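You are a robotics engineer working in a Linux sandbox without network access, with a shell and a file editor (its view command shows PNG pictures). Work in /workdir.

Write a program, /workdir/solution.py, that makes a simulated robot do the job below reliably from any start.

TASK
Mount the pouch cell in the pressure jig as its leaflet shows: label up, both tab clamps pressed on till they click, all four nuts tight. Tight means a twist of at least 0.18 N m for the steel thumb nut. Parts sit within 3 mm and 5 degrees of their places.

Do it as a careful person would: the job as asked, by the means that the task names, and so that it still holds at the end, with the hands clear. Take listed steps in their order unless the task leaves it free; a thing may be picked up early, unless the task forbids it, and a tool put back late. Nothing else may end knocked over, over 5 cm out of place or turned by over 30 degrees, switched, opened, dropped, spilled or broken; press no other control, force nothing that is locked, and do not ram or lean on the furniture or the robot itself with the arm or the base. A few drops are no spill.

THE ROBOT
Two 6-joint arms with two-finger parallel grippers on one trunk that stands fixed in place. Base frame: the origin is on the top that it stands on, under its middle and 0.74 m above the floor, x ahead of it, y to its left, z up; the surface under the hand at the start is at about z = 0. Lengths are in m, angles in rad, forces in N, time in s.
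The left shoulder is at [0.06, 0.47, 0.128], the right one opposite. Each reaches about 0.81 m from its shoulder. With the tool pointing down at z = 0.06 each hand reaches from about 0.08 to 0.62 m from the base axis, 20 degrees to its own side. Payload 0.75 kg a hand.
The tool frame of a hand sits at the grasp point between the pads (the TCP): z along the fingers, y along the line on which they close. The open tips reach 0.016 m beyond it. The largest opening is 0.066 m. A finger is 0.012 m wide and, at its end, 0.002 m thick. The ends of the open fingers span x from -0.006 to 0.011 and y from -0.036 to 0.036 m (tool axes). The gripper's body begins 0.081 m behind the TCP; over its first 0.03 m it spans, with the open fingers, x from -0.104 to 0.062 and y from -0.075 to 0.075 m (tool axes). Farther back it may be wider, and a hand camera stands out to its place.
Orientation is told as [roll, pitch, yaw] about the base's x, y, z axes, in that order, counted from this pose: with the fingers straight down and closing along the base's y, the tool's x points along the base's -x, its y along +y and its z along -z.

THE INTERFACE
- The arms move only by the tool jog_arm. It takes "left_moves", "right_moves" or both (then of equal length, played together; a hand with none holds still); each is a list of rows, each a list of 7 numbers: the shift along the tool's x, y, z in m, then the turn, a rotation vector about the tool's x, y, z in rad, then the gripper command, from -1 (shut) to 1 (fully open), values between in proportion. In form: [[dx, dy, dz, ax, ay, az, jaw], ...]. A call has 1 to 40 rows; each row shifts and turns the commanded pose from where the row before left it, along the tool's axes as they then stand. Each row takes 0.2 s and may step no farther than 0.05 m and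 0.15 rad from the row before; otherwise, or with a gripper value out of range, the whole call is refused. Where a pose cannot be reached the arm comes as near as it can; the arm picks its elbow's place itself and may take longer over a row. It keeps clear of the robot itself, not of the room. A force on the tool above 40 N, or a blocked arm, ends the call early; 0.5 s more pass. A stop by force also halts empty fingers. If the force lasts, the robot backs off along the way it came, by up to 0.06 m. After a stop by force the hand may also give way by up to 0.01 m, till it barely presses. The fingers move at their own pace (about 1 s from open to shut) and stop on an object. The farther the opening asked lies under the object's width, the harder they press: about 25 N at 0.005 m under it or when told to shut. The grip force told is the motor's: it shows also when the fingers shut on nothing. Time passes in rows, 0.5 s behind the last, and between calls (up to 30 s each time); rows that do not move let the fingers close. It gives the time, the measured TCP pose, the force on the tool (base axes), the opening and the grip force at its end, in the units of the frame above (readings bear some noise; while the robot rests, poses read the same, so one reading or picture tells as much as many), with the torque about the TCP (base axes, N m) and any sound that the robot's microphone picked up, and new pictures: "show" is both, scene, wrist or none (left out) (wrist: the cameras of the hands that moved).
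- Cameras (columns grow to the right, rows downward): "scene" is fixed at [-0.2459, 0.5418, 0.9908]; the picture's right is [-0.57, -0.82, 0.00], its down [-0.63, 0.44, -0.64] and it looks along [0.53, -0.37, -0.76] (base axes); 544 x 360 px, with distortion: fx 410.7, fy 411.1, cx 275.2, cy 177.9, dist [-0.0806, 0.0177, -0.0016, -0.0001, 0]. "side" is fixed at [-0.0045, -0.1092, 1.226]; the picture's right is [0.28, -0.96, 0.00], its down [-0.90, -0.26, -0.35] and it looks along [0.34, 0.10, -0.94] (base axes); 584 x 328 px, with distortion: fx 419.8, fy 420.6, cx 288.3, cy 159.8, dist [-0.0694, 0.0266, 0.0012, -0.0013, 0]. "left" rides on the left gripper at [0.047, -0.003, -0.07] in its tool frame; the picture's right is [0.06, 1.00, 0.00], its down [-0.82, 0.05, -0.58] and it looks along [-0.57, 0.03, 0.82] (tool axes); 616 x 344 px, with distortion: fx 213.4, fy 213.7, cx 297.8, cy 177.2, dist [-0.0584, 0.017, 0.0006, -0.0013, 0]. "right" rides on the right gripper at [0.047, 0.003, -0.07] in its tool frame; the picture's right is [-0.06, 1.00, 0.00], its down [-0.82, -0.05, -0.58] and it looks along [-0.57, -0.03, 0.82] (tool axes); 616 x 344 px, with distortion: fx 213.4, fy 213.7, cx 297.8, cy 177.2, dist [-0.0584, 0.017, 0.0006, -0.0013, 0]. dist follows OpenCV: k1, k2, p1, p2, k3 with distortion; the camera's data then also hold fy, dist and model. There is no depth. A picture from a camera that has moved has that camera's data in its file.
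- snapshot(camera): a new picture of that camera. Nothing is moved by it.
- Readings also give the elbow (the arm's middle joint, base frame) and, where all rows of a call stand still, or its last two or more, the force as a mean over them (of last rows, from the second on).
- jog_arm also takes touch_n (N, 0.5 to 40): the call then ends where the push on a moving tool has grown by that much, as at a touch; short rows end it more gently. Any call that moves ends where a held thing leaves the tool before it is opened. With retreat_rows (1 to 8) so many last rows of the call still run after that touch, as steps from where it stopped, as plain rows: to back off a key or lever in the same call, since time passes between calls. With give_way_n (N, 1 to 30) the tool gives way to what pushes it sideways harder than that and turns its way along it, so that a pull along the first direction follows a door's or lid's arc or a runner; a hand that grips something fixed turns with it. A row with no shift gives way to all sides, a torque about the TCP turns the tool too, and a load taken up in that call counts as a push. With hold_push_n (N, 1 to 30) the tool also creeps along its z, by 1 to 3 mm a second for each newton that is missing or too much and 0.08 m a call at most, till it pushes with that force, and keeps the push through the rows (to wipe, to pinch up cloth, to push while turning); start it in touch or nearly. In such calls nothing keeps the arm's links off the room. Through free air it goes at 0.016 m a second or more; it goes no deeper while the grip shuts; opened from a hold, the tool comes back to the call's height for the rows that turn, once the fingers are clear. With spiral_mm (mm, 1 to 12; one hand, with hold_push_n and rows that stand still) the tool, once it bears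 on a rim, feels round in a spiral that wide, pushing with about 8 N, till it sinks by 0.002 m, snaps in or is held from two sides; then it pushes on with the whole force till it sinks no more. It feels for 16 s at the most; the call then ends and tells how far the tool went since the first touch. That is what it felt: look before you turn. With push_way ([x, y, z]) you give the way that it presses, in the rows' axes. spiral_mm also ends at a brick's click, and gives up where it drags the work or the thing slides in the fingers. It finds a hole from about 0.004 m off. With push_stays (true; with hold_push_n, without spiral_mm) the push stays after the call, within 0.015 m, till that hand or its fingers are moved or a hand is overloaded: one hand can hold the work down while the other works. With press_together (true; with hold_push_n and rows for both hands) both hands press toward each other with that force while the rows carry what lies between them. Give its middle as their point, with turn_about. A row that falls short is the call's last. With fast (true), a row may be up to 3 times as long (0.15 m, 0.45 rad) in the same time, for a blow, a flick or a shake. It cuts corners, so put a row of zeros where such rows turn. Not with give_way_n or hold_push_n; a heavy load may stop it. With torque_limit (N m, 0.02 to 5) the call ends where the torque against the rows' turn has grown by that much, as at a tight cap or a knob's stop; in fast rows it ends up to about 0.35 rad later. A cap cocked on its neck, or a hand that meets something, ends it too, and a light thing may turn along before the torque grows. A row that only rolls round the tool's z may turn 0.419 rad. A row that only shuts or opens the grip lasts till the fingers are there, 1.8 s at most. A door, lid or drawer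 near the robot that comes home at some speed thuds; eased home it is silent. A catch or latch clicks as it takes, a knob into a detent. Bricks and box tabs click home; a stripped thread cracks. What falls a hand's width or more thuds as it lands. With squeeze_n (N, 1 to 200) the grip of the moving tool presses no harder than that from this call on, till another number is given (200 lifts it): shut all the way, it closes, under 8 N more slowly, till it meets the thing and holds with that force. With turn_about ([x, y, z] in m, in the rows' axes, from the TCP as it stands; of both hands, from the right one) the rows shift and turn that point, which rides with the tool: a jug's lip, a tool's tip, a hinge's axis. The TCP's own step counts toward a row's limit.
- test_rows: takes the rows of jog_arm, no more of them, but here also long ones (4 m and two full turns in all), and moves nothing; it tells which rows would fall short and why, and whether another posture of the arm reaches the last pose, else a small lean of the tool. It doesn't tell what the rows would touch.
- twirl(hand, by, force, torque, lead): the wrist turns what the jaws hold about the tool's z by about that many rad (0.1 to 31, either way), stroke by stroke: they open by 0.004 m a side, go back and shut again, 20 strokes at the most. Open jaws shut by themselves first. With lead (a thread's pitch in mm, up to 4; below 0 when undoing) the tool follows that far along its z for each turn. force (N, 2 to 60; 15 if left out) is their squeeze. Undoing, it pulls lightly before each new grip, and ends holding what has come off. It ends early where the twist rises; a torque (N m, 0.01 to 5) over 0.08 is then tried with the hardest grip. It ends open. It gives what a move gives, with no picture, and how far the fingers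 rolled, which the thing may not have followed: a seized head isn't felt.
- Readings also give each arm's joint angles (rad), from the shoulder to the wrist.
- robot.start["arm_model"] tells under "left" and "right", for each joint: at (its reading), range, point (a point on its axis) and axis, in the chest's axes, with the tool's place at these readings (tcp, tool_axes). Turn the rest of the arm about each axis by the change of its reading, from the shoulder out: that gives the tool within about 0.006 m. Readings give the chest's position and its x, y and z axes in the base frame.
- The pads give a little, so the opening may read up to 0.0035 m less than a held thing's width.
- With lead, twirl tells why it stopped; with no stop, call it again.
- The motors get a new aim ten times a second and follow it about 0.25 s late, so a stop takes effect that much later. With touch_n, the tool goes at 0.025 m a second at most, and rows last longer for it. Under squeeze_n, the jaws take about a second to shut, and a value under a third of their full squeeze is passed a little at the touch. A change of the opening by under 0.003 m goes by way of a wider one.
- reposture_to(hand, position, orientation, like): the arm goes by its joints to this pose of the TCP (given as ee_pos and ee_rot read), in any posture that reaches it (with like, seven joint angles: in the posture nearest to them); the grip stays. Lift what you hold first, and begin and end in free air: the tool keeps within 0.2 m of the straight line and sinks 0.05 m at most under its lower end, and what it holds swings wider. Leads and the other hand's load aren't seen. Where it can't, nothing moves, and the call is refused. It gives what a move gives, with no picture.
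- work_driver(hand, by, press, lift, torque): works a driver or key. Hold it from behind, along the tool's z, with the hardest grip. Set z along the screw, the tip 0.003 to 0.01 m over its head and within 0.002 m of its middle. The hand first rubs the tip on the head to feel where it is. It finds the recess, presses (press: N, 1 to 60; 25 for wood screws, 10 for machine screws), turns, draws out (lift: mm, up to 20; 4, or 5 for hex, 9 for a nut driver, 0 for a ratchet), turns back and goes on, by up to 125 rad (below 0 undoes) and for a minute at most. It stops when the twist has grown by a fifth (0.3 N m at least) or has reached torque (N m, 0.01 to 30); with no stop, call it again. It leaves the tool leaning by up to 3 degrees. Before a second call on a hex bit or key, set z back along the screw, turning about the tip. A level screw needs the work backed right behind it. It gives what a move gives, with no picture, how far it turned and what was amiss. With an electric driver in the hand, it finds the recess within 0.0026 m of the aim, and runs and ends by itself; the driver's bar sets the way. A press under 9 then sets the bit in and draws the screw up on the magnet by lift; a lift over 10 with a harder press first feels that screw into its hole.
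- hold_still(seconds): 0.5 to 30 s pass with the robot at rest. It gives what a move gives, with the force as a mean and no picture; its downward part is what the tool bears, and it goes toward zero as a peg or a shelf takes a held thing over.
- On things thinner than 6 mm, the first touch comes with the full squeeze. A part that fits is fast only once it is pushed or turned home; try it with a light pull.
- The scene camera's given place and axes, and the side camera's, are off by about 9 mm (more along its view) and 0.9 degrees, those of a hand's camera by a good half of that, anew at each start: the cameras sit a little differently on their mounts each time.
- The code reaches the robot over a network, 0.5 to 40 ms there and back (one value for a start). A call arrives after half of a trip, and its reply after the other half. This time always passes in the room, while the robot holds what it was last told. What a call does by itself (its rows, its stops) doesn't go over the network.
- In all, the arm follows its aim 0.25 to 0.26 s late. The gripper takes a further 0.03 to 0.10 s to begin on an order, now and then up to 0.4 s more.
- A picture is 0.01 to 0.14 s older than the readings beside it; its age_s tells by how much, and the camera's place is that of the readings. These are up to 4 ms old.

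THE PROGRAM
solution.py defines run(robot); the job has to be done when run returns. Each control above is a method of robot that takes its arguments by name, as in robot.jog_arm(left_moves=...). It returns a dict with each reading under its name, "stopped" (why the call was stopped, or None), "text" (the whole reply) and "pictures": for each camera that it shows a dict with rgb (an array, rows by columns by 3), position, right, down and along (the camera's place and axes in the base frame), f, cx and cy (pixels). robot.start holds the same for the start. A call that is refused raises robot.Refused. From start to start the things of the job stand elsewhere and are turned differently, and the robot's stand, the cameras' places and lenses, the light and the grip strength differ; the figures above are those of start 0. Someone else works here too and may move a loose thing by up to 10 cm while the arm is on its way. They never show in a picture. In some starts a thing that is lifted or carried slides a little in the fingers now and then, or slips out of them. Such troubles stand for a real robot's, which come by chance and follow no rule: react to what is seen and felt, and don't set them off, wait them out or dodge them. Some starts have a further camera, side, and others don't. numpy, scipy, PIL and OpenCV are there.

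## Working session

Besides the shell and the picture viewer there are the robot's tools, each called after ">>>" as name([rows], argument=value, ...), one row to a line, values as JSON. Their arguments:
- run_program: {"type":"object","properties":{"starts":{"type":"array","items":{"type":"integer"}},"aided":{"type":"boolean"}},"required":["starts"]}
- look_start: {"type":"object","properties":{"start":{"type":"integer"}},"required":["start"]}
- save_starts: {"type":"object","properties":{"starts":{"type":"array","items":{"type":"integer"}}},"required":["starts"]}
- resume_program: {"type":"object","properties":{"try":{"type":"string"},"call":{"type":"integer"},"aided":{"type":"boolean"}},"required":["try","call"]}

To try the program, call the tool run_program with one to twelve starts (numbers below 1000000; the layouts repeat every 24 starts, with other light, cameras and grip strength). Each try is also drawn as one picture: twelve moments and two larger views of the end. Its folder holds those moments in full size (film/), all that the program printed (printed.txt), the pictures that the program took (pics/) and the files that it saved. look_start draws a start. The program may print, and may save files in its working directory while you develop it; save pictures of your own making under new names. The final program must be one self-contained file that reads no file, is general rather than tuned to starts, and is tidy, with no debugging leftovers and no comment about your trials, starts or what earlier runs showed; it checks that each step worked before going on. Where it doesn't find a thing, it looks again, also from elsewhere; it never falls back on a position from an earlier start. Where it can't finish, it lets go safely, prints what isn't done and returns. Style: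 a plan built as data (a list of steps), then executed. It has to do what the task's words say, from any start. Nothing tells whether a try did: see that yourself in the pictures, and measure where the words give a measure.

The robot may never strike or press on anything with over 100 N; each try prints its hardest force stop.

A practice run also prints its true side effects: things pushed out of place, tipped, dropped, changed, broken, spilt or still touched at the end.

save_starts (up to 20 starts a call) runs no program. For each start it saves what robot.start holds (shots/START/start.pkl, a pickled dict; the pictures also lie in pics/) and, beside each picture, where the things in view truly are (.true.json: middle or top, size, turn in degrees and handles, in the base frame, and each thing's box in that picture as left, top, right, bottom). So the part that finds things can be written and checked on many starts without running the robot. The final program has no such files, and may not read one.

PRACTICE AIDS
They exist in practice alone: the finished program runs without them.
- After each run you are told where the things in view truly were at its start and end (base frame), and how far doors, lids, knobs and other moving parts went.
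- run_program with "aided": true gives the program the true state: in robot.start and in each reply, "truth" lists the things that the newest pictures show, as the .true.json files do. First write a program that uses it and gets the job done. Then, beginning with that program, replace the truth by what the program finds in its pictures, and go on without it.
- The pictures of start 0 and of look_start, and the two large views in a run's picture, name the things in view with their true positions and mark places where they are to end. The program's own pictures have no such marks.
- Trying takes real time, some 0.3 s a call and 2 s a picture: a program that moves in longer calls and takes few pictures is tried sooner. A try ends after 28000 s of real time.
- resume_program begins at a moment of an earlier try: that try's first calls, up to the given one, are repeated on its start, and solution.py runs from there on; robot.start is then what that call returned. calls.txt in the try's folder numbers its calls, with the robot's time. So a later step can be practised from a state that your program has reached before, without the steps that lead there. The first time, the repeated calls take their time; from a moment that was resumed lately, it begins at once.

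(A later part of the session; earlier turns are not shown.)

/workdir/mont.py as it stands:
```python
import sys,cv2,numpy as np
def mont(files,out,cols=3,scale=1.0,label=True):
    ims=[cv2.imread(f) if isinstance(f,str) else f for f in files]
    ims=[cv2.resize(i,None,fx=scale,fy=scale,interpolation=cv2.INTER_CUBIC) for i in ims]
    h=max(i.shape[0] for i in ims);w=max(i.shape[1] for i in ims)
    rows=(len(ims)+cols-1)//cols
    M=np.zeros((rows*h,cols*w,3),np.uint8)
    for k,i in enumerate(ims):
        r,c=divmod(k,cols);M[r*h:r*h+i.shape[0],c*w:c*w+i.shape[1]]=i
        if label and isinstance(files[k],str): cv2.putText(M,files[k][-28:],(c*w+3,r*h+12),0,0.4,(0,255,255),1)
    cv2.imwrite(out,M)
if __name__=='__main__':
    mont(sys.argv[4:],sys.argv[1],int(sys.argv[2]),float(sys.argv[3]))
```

View /workdir/v/a.png

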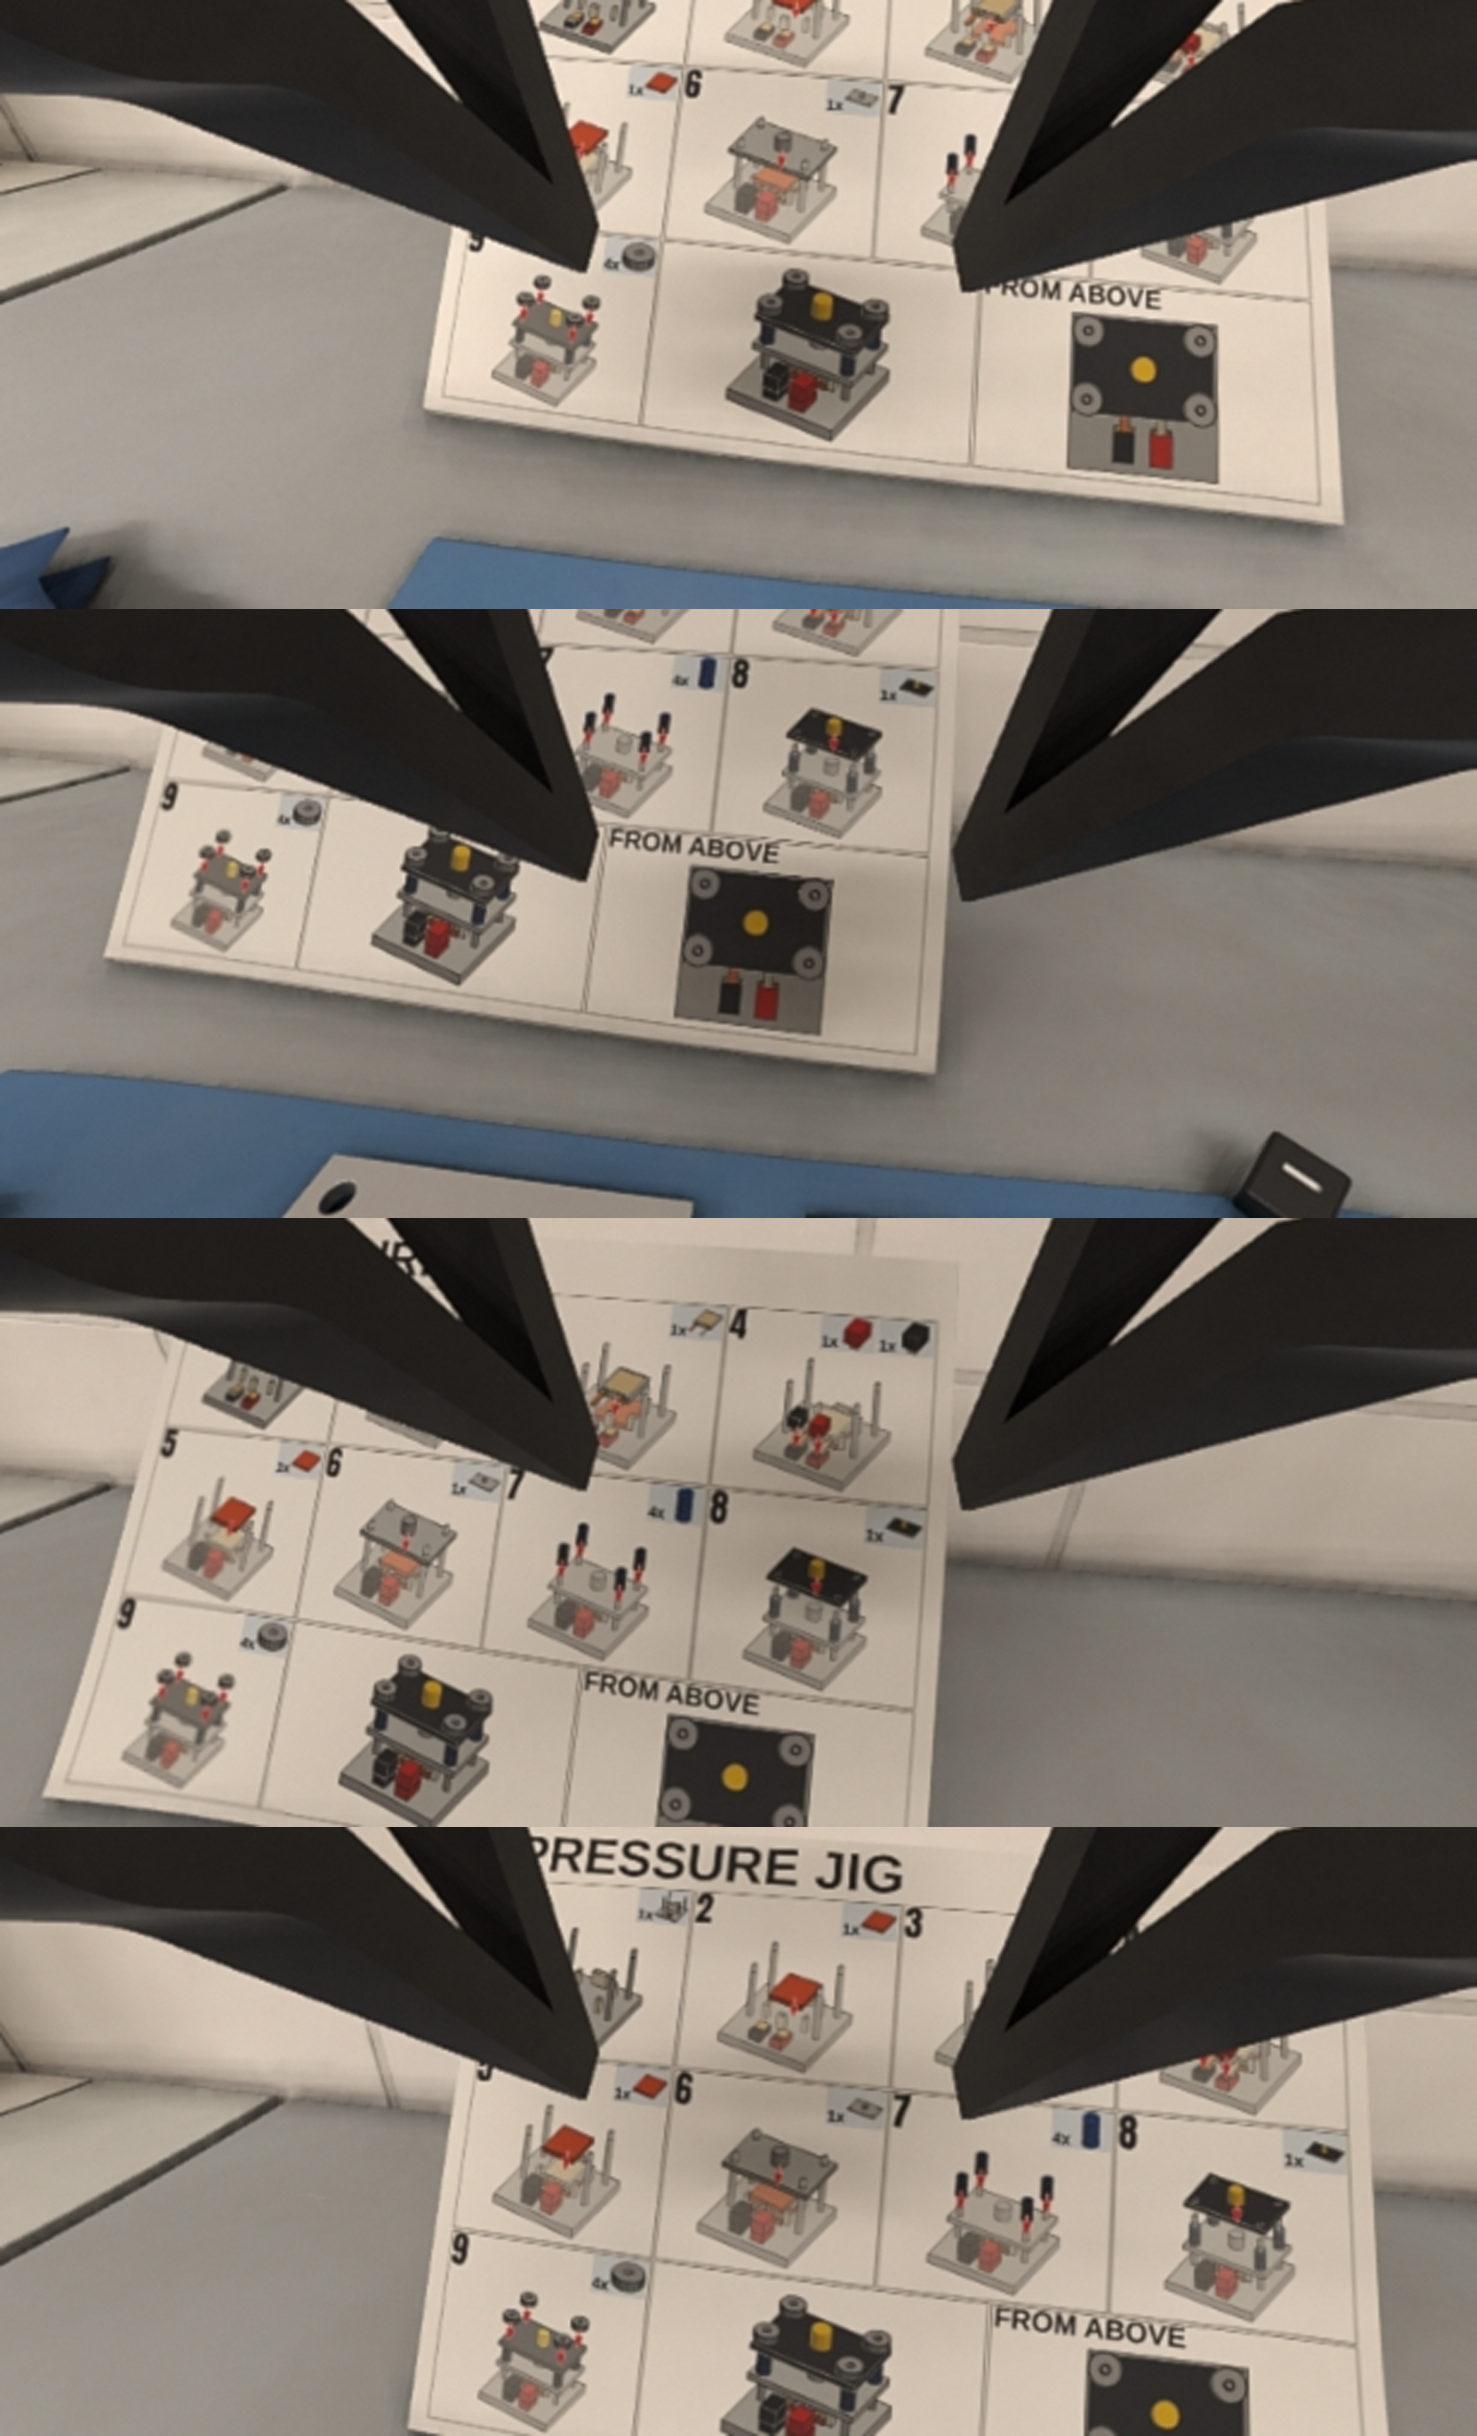

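View /workdir/v/b.png

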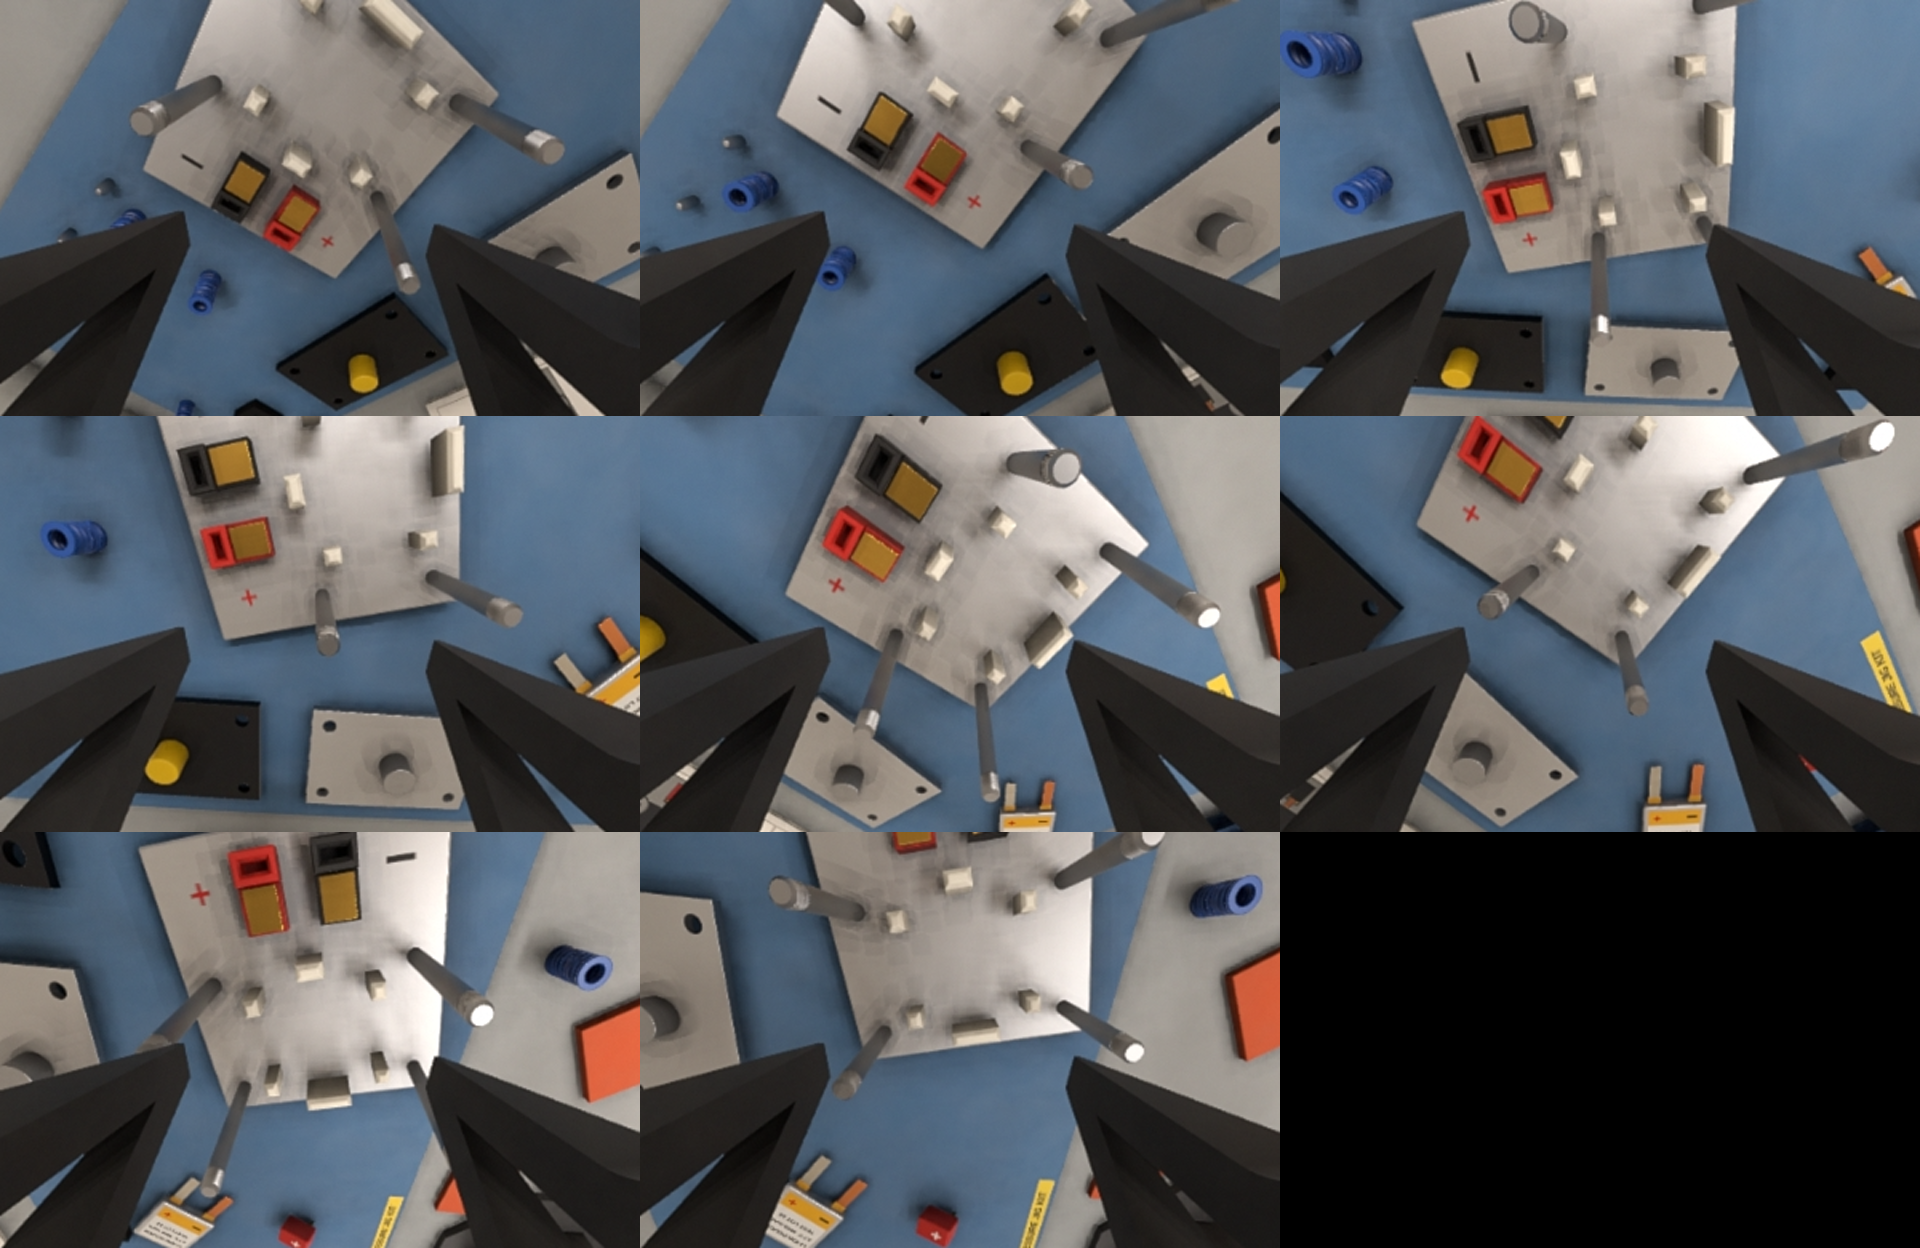

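```bash
cd /workdir; cat > dev/lib0.py <<'E'
import numpy as np, pickle, time, os
from scipy.spatial.transform import Rotation as Rot
R0=np.diag([-1.,1,-1])
def rv(v): return Rot.from_rotvec(v).as_matrix()
def lg(R): return Rot.from_matrix(R).as_rotvec()
def Rz(a): return rv([0,0,a])
def Ry(a): return rv([0,a,0])
def TF(R,p):
    T=np.eye(4);T[:3,:3]=R;T[:3,3]=p;return T
def pose(r,h):
    return TF(Rot.from_euler('xyz',r[h+'_ee_rot']).as_matrix()@R0,r[h+'_ee_pos'])
def down(p,yaw,tilt=0):
    return TF(Rz(yaw)@Ry(-tilt)@R0,p)
IDX=[0,1,3,4,5,6]
class Kin:
    def __init__(s,start,h):
        m=start['arm_model'][h]; c=np.array([0,0,0.128])
        s.at=np.array(m['at'])[IDX]; s.rng=np.array(m['range'])[IDX]
        s.pt=np.array(m['point'])[IDX]+c; s.ax=np.array(m['axis'])[IDX]; s.ax/=np.linalg.norm(s.ax,axis=1)[:,None]
        s.T0=TF(Rot.from_matrix(np.array(m['tool_axes']).T).as_matrix(),np.array(m['tcp'])+c)
        s.sh=s.pt[1]; s.sign=np.sign(s.ax[0,2])
    def fk(s,q,jac=False):
        T=np.eye(4);A=[];P=[]
        Rs=Rot.from_rotvec(s.ax*(q-s.at)[:,None]).as_matrix()
        for i in range(6):
            A.append(T[:3,:3]@s.ax[i]);P.append(T[:3,:3]@s.pt[i]+T[:3,3])
            T=T@TF(Rs[i],s.pt[i]-Rs[i]@s.pt[i])
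        T=T@s.T0
        if not jac: return T
        A=np.array(A);return T,np.vstack([np.cross(A,T[:3,3]-np.array(P)).T,A.T])
    def ik(s,T,q=None):
        if q is None:
            w=T[:3,3]-0.2*T[:3,2]-s.sh; az=np.arctan2(w[1],w[0])
            q=np.array([s.sign*az,0.1,1.6,0,1.3,0.]); R=s.fk(q)[:3,:3]
            R=Rot.align_vectors([T[:3,2]],[R[:,2]])[0].as_matrix()@R
            q[5]=s.sign*lg(R.T@T[:3,:3])[2]
        q=np.array(q,float)
        for _ in range(60):
            F,J=s.fk(q,True); e=np.r_[T[:3,3]-F[:3,3],lg(T[:3,:3]@F[:3,:3].T)]
            if np.abs(e).max()<1e-6:
                return q if (q>s.rng[:,0]+0.08).all() and (q<s.rng[:,1]-0.08).all() and q[2]>0.35 else None
            d=np.linalg.solve(J.T@J+1e-6*np.eye(6),J.T@e); q+=d*min(1,0.3/np.abs(d).max())
        return None
LOG=[]
OUT=open('log.txt','w') if os.path.exists('.link') else None
class Arm:
    def __init__(s,robot,h):
        s.robot,s.h=robot,h; s.r=robot.start; s.k=Kin(robot.start,h)
        s.T=pose(s.r,h); s.jaw=1; s.q=s.k.ik(s.T,np.array(s.r[h+'_joint angles'])[IDX])
    def row(s,T):
        D=np.linalg.inv(s.T)@T; s.T=T
        return [*map(float,D[:3,3]),*map(float,lg(D[:3,:3])),s.jaw]
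    def rows(s,targets,step=0.045,turn=0.4):
        rows=[]
        for T in targets:
            q=s.k.ik(T) if T.ndim==2 else T
            if q is None: print('unreachable',T[:3,3].round(3),file=OUT); continue
            for n in range(1,99):
                Ts=[s.T]+[s.k.fk(s.q+(q-s.q)*(i+1)/n) for i in range(n)]
                if all(np.linalg.norm(a[:3,3]-b[:3,3])<step and np.linalg.norm(lg(a[:3,:3].T@b[:3,:3]))<turn for a,b in zip(Ts,Ts[1:])): break
            rows+=[s.row(t) for t in Ts[1:]]; s.q=q
        return rows
    def jog(s,rows,tag='',**k):
        show=k.pop('show',None)
        for i in range(0,len(rows),40):
            kk=dict(k)
            if show and i+40>=len(rows): kk['show']=show
            s.r=s.robot.jog_arm(**{s.h+'_moves':rows[i:i+40]},**kk)
        s.log(tag)
        if s.r['stopped']:
            s.T=pose(s.r,s.h); s.q=np.array(s.r[s.h+'_joint angles'])[IDX]
        return s.r
    def log(s,tag):
        r=s.r;h=s.h
        LOG.append(dict(tag=tag,h=h,r=r,T=s.T.copy(),q=s.q.copy()))
        print(tag,r['t'],r[h+'_ee_pos'],'err',np.round((np.array(r[h+'_ee_pos'])-s.T[:3,3])*1000,1),r[h+'_ee_rot'],r[h+'_ft_force'],r[h+'_opening'],r[h+'_gripper_force'],r['stopped'],round(time.time()%10000,1),flush=True,file=OUT)
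    def go(s,*targets,tag='',still=0,**k):
        rows=s.rows(targets)
        k.setdefault('fast',True)
        if rows: return s.jog(rows+[[0,0,0,0,0,0,s.jaw]]*still,tag,**k)
def save(): pickle.dump(LOG,open('log.pkl','wb'))
E
cat dev/lib0.py - > solution.py <<'E'
def run(robot):
    A=Arm(robot,'left'); A.log('start')
    T={}
    for t in robot.start['truth']: T.setdefault(t['name'],[]).append(t)
    sh=np.array([0.06,0.47])
    def az(p): return np.arctan2(p[1]-sh[1],p[0]-sh[0])
    S=dict(still=2,show='wrist')
    for a,r,z,t,da in [(-0.1,0.42,0.22,-0.1,0),(-0.15,0.26,0.2,-0.35,0),(-0.7,0.26,0.2,-0.35,0),(-1.25,0.27,0.2,-0.35,0),(-1.15,0.45,0.2,-0.2,-0.4),(-1.0,0.54,0.2,0.0,0),(-0.75,0.55,0.2,0.1,0),(-0.45,0.52,0.2,0,0),(-0.8,0.42,0.24,-0.2,0),(-0.8,0.42,0.2,0,1.5),(-0.8,0.36,0.2,0,2.7),(-0.7,0.42,0.2,0,-1.5),(-0.7,0.36,0.2,0,-2.7)]:
        p=[sh[0]+r*np.cos(a),sh[1]+r*np.sin(a),z]
        A.go(down(p,a+da,t),tag='survey',**S)
    c=np.array(T['jig base'][0]['centre'])*[1,1,0]
    a0=az(c)
    for da in (-2.7,-1.8,-0.9,0,0.9,1.8,2.7):
        a=a0+da; u=np.array([np.cos(a),np.sin(a),0])
        for off,z,t in ((-0.02,0.14,0.0),(-0.10,0.14,0.3)):
            A.go(down(c+u*off+[0,0,z],a,t),tag='jig',**S)
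    for name in ('pouch cell','red tab clamp','black tab clamp','pressure plate','black top plate','silicone pad','blue spring','steel thumb nut'):
        t=min(T[name],key=lambda t:abs(np.linalg.norm(np.array(t['centre'][:2])-sh)-0.37)+(np.linalg.norm(c[:2]-t['centre'][:2])<0.17))
        p=np.array(t['centre'])*[1,1,0]; a0=az(p)
        if np.linalg.norm(p[:2]-sh)>0.56 or np.linalg.norm(p-c)<0.17 or p[0]>0.52: continue
        U=A.T.copy();U[2,3]=0.17
        A.go(U,down(p+[0,0,0.17],a0))
        z=0.08 if 'plate' in name else 0.06
        for da in ((0,1.5,2.8,-1.5) if 'clamp' in name else (0,1.3)):
            a=a0+da; u=np.array([np.cos(a),np.sin(a),0])
            A.go(down(p+u*(0.01 if z<0.07 else -0.01)+[0,0,z],a),tag=name,**S)
            A.go(down(p-u*0.05+[0,0,z],a,0.4),tag=name,**S)
    U=A.T.copy();U[2,3]=0.17
    A.go(U,down([0.35,0.42,0.17],0))
    for j in (1,0.5,0,-0.5,-1):
        A.jaw=j; A.jog([[0,0,0,0,0,0,j]]*2,'jaw',show='wrist')
    A.jaw=1
    rng=np.random.default_rng(0)
    A.go(down(c+[0,0,0.17],a0)); q0=A.q.copy()
    for i in range(30):
        A.go(q0+rng.normal(0,0.015,6),tag='fric',still=3,fast=False)
    save()
E
```

```text
(no output)
```

>>> run_program(starts=[0,9,16], aided=true)

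```text
start 0: the program ran to its end; ended at 153 s after 97 calls; force stops 0; side effects: none; picture: runs/006_start0/film.png
truly, at the start (base frame, m): jig base middle [0.307, 0.212, 0.056], turned 14.0 degrees; silicone pad middle [0.108, 0.233, 0.004], turned -144.0 degrees; silicone pad middle [0.156, 0.364, 0.004], turned -3.0 degrees; pouch cell middle [0.4, 0.422, 0.011], turned -37.0 degrees; pressure plate middle [0.475, 0.28, 0.02], turned -90.0 degrees; black top plate middle [0.475, 0.12, 0.021], turned -90.0 degrees; blue spring middle [0.336, 0.089, 0.021], turned -14.0 degrees; blue spring middle [0.174, 0.188, 0.015], turned -28.0 degrees; blue spring middle [0.274, 0.09, 0.021], turned -112.0 degrees; blue spring middle [0.419, -0.055, 0.021], turned -92.0 degrees; black tab clamp middle [0.535, 0.018, 0.016], turned 38.0 degrees; red tab clamp middle [0.299, 0.422, 0.016], turned -95.0 degrees; steel thumb nut middle [0.071, 0.107, 0.007], turned 79.0 degrees; steel thumb nut middle [0.134, 0.13, 0.007], turned 98.0 degrees; steel thumb nut middle [0.117, -0.058, 0.007], turned 43.0 degrees; steel thumb nut middle [0.505, -0.058, 0.013], turned 144.0 degrees
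truly, at the end (base frame, m): jig base middle [0.307, 0.212, 0.056], turned 14.0 degrees; silicone pad middle [0.108, 0.233, 0.004], turned -144.0 degrees; silicone pad middle [0.156, 0.364, 0.004], turned -3.0 degrees; pouch cell middle [0.375, 0.357, 0.011], turned -34.0 degrees; pressure plate middle [0.475, 0.28, 0.02], turned -90.0 degrees; black top plate middle [0.475, 0.12, 0.021], turned -90.0 degrees; blue spring middle [0.336, 0.089, 0.021], turned -14.0 degrees; blue spring middle [0.174, 0.188, 0.015], turned -28.0 degrees; blue spring middle [0.274, 0.09, 0.021], turned -112.0 degrees; blue spring middle [0.419, -0.055, 0.021], turned -91.0 degrees; black tab clamp middle [0.535, 0.018, 0.016], turned 38.0 degrees; red tab clamp middle [0.299, 0.422, 0.016], turned -95.0 degrees; steel thumb nut middle [0.071, 0.107, 0.007], turned 79.0 degrees; steel thumb nut middle [0.134, 0.13, 0.007], turned 98.0 degrees; steel thumb nut middle [0.117, -0.058, 0.007], turned 43.0 degrees; steel thumb nut middle [0.505, -0.058, 0.013], turned 145.0 degrees

start 9: the program ran to its end; ended at 150 s after 95 calls; force stops 0; side effects: none; picture: runs/006_start9/film.png
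truly, at the start (base frame, m): jig base middle [0.298, 0.21, 0.056], turned -90.0 degrees; silicone pad middle [0.19, 0.428, 0.008], turned -172.0 degrees; silicone pad middle [0.309, 0.441, 0.01], turned 99.0 degrees; pouch cell middle [0.176, 0.211, 0.005], turned 4.0 degrees; pressure plate middle [0.491, 0.345, 0.02], turned 88.0 degrees; black top plate middle [0.475, 0.12, 0.021], turned -90.0 degrees; blue spring middle [0.563, 0.175, 0.007], turned 92.0 degrees; blue spring middle [0.163, 0.11, 0.015], turned -40.0 degrees; blue spring middle [0.537, -0.058, 0.021], turned -92.0 degrees; blue spring middle [0.408, -0.095, 0.007], turned 0.0 degrees; black tab clamp middle [0.208, -0.028, 0.013], turned -66.0 degrees; red tab clamp middle [0.387, 0.383, 0.016], turned -68.0 degrees; steel thumb nut middle [0.526, 0.02, 0.013], turned -123.0 degrees; steel thumb nut middle [0.272, -0.072, 0.013], turned -47.0 degrees; steel thumb nut middle [0.191, 0.316, 0.007], turned -174.0 degrees; steel thumb nut middle [0.411, -0.005, 0.013], turned 83.0 degrees
truly, at the end (base frame, m): jig base middle [0.298, 0.21, 0.056], turned -90.0 degrees; silicone pad middle [0.19, 0.428, 0.008], turned -172.0 degrees; silicone pad middle [0.309, 0.441, 0.01], turned 99.0 degrees; pouch cell middle [0.176, 0.211, 0.005], turned 4.0 degrees; pressure plate middle [0.491, 0.345, 0.02], turned 88.0 degrees; black top plate middle [0.475, 0.12, 0.021], turned -90.0 degrees; blue spring middle [0.563, 0.175, 0.007], turned 92.0 degrees; blue spring middle [0.163, 0.11, 0.015], turned -40.0 degrees; blue spring middle [0.537, -0.058, 0.021], turned -92.0 degrees; blue spring middle [0.408, -0.095, 0.007], turned 0.0 degrees; black tab clamp middle [0.208, -0.028, 0.013], turned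 -66.0 degrees; red tab clamp middle [0.387, 0.383, 0.016], turned -68.0 degrees; steel thumb nut middle [0.526, 0.02, 0.013], turned -123.0 degrees; steel thumb nut middle [0.272, -0.072, 0.013], turned -47.0 degrees; steel thumb nut middle [0.191, 0.316, 0.007], turned -174.0 degrees; steel thumb nut middle [0.411, -0.005, 0.013], turned 83.0 degrees

start 16: the program ran to its end; ended at 142 s after 93 calls; force stops 0; side effects: none; picture: runs/006_start16/film.png
truly, at the start (base frame, m): jig base middle [0.297, 0.21, 0.056], turned -90.0 degrees; silicone pad middle [0.142, 0.209, 0.004], turned 24.0 degrees; silicone pad middle [0.147, 0.291, 0.004], turned 87.0 degrees; pouch cell middle [0.379, 0.395, 0.011], turned -90.0 degrees; pressure plate middle [0.477, 0.289, 0.02], turned -18.0 degrees; black top plate middle [0.494, 0.142, 0.021], turned -7.0 degrees; blue spring middle [0.215, 0.035, 0.021], turned -87.0 degrees; blue spring middle [0.435, -0.024, 0.021], turned -131.0 degrees; blue spring middle [0.483, -0.095, 0.007], turned -179.0 degrees; blue spring middle [0.114, 0.072, 0.015], turned -34.0 degrees; black tab clamp middle [0.44, -0.083, 0.012], turned 161.0 degrees; red tab clamp middle [0.278, 0.378, 0.016], turned 132.0 degrees; steel thumb nut middle [0.277, 0.053, 0.013], turned 25.0 degrees; steel thumb nut middle [0.076, -0.053, 0.007], turned -158.0 degrees; steel thumb nut middle [0.114, 0.127, 0.007], turned 172.0 degrees; steel thumb nut middle [0.548, 0.004, 0.01], turned -64.0 degrees
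truly, at the end (base frame, m): jig base middle [0.298, 0.21, 0.056], turned -90.0 degrees; silicone pad middle [0.142, 0.209, 0.004], turned 24.0 degrees; silicone pad middle [0.147, 0.291, 0.004], turned 87.0 degrees; pouch cell middle [0.471, 0.401, 0.011], turned -99.0 degrees; pressure plate middle [0.477, 0.289, 0.02], turned -18.0 degrees; black top plate middle [0.494, 0.142, 0.021], turned -7.0 degrees; blue spring middle [0.215, 0.035, 0.021], turned -87.0 degrees; blue spring middle [0.435, -0.024, 0.021], turned -131.0 degrees; blue spring middle [0.483, -0.095, 0.007], turned -179.0 degrees; blue spring middle [0.114, 0.072, 0.015], turned -34.0 degrees; black tab clamp middle [0.44, -0.083, 0.012], turned 161.0 degrees; red tab clamp middle [0.278, 0.378, 0.016], turned 132.0 degrees; steel thumb nut middle [0.277, 0.053, 0.013], turned 25.0 degrees; steel thumb nut middle [0.076, -0.053, 0.007], turned -158.0 degrees; steel thumb nut middle [0.114, 0.127, 0.007], turned 172.0 degrees; steel thumb nut middle [0.548, 0.004, 0.01], turned -64.0 degrees
```

```bash
cd /workdir; ls runs; grep -c . runs/006*/log.txt; grep -h -v None runs/006*/log.txt | cut -c1-200; head -16 runs/006_start0/log.txt
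```

```text
003_start0
004_start9
005_start0
005_start17
005_start23
005_start9
006_start0
006_start16
006_start9
runs/006_start0/log.txt:99
runs/006_start16/log.txt:95
runs/006_start9/log.txt:98
unreachable [0.352 0.016 0.2  ]
unreachable [0.352 0.016 0.2  ]
unreachable [0.352 0.016 0.2  ]
unreachable [ 0.205 -0.078  0.06 ]
start 0.0 [0.3586, 0.3442, 0.3082] err [0. 0. 0.] [0.007, 0.012, -0.002] [0.7, 0.0, -0.5] 0.066 0.0 None 4274.3
survey 2.0 [0.475, 0.4282, 0.2216] err [-2.9  0.1  1.6] [-0.003, 0.107, -0.096] [-12.0, 1.7, -4.4] 0.066 0.2 None 4275.6
survey 3.8 [0.3194, 0.4318, 0.1938] err [ 2.3  0.7 -6.2] [-0.005, 0.353, -0.152] [10.5, -1.8, 3.0] 0.066 0.2 None 4276.8
survey 5.5 [0.2596, 0.3032, 0.1961] err [ 0.7  0.7 -3.9] [0.006, 0.356, -0.696] [-1.9, 2.3, -4.2] 0.066 0.0 None 4278.0
survey 7.3 [0.1441, 0.2179, 0.1966] err [-1.   4.1 -3.4] [0.01, 0.351, -1.245] [-1.8, 7.4, -2.8] 0.066 0.0 None 4279.4
survey 9.2 [0.246, 0.0592, 0.1983] err [ 2.2 -0.1 -1.7] [0.007, 0.211, -1.548] [-5.6, 13.1, -5.7] 0.066 0.1 None 4280.7
unreachable [0.352 0.016 0.2  ]
survey 11.4 [0.4633, 0.0982, 0.199] err [ 0.9  3.1 -1. ] [0.005, -0.087, -0.75] [-13.8, 13.5, -6.3] 0.066 0.1 None 4282.1
survey 13.2 [0.5326, 0.2441, 0.1898] err [  4.4   0.3 -10.2] [0.002, 0.019, -0.445] [13.7, -6.2, 1.4] 0.066 0.1 None 4283.5
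survey 15.2 [0.3545, 0.1667, 0.2332] err [ 1.9 -2.  -6.8] [0.005, 0.211, -0.803] [10.5, -13.4, 4.6] 0.066 0.1 None 4284.8
survey 16.9 [0.3548, 0.1676, 0.1937] err [ 2.2 -1.1 -6.3] [0.016, -0.003, 0.691] [9.3, -10.4, 4.0] 0.066 0.0 None 4286.2
survey 18.7 [0.3131, 0.2113, 0.1973] err [ 2.3 -0.5 -2.7] [0.002, -0.016, 1.904] [8.0, -7.5, 2.3] 0.066 0.1 None 4288.4
survey 21.9 [0.3804, 0.2001, 0.1997] err [-0.8  0.7 -0.3] [-0.001, 0.004, -2.199] [-9.0, 6.6, -4.8] 0.066 0.0 None 4290.5
survey 23.6 [0.3363, 0.2365, 0.1963] err [ 1.  -1.6 -3.7] [-0.011, -0.01, 2.887] [8.7, -5.6, 2.2] 0.066 0.0 None 4292.0
jig 25.0 [0.3294, 0.2026, 0.1454] err [ 3.7 -2.3  5.4] [-0.004, 0.009, 2.779] [1.3, -0.5, 4.5] 0.066 0.0 None 4293.3
jig 26.3 [0.4013, 0.1784, 0.1425] err [0.9 2.1 2.5] [-0.009, -0.298, 2.784] [-11.6, 8.5, -2.9] 0.066 0.1 None 4295.0
```

```bash
cd /workdir; python3 - <<'E'
import pickle,cv2
from mont import mont
L={s:pickle.load(open(f'runs/006_start{s}/log.pkl','rb')) for s in (0,9,16)}
g=lambda s,tag:[l['r']['pictures']['left']['rgb'][:,:,::-1].copy() for l in L[s] if l['tag']==tag]
mont(g(9,'survey')[:9]+g(9,'jaw')[2:],'v/a.png',3,1)
c=lambda i:i[30:170,220:380]
ims=[c(i) for i in g(0,'red tab clamp')+g(9,'black tab clamp')+g(0,'steel thumb nut')[:2]+g(16,'blue spring')[:2]]
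print(len(ims))
mont(ims,'v/b.png',5,2.4)
E
```

```text
19
```

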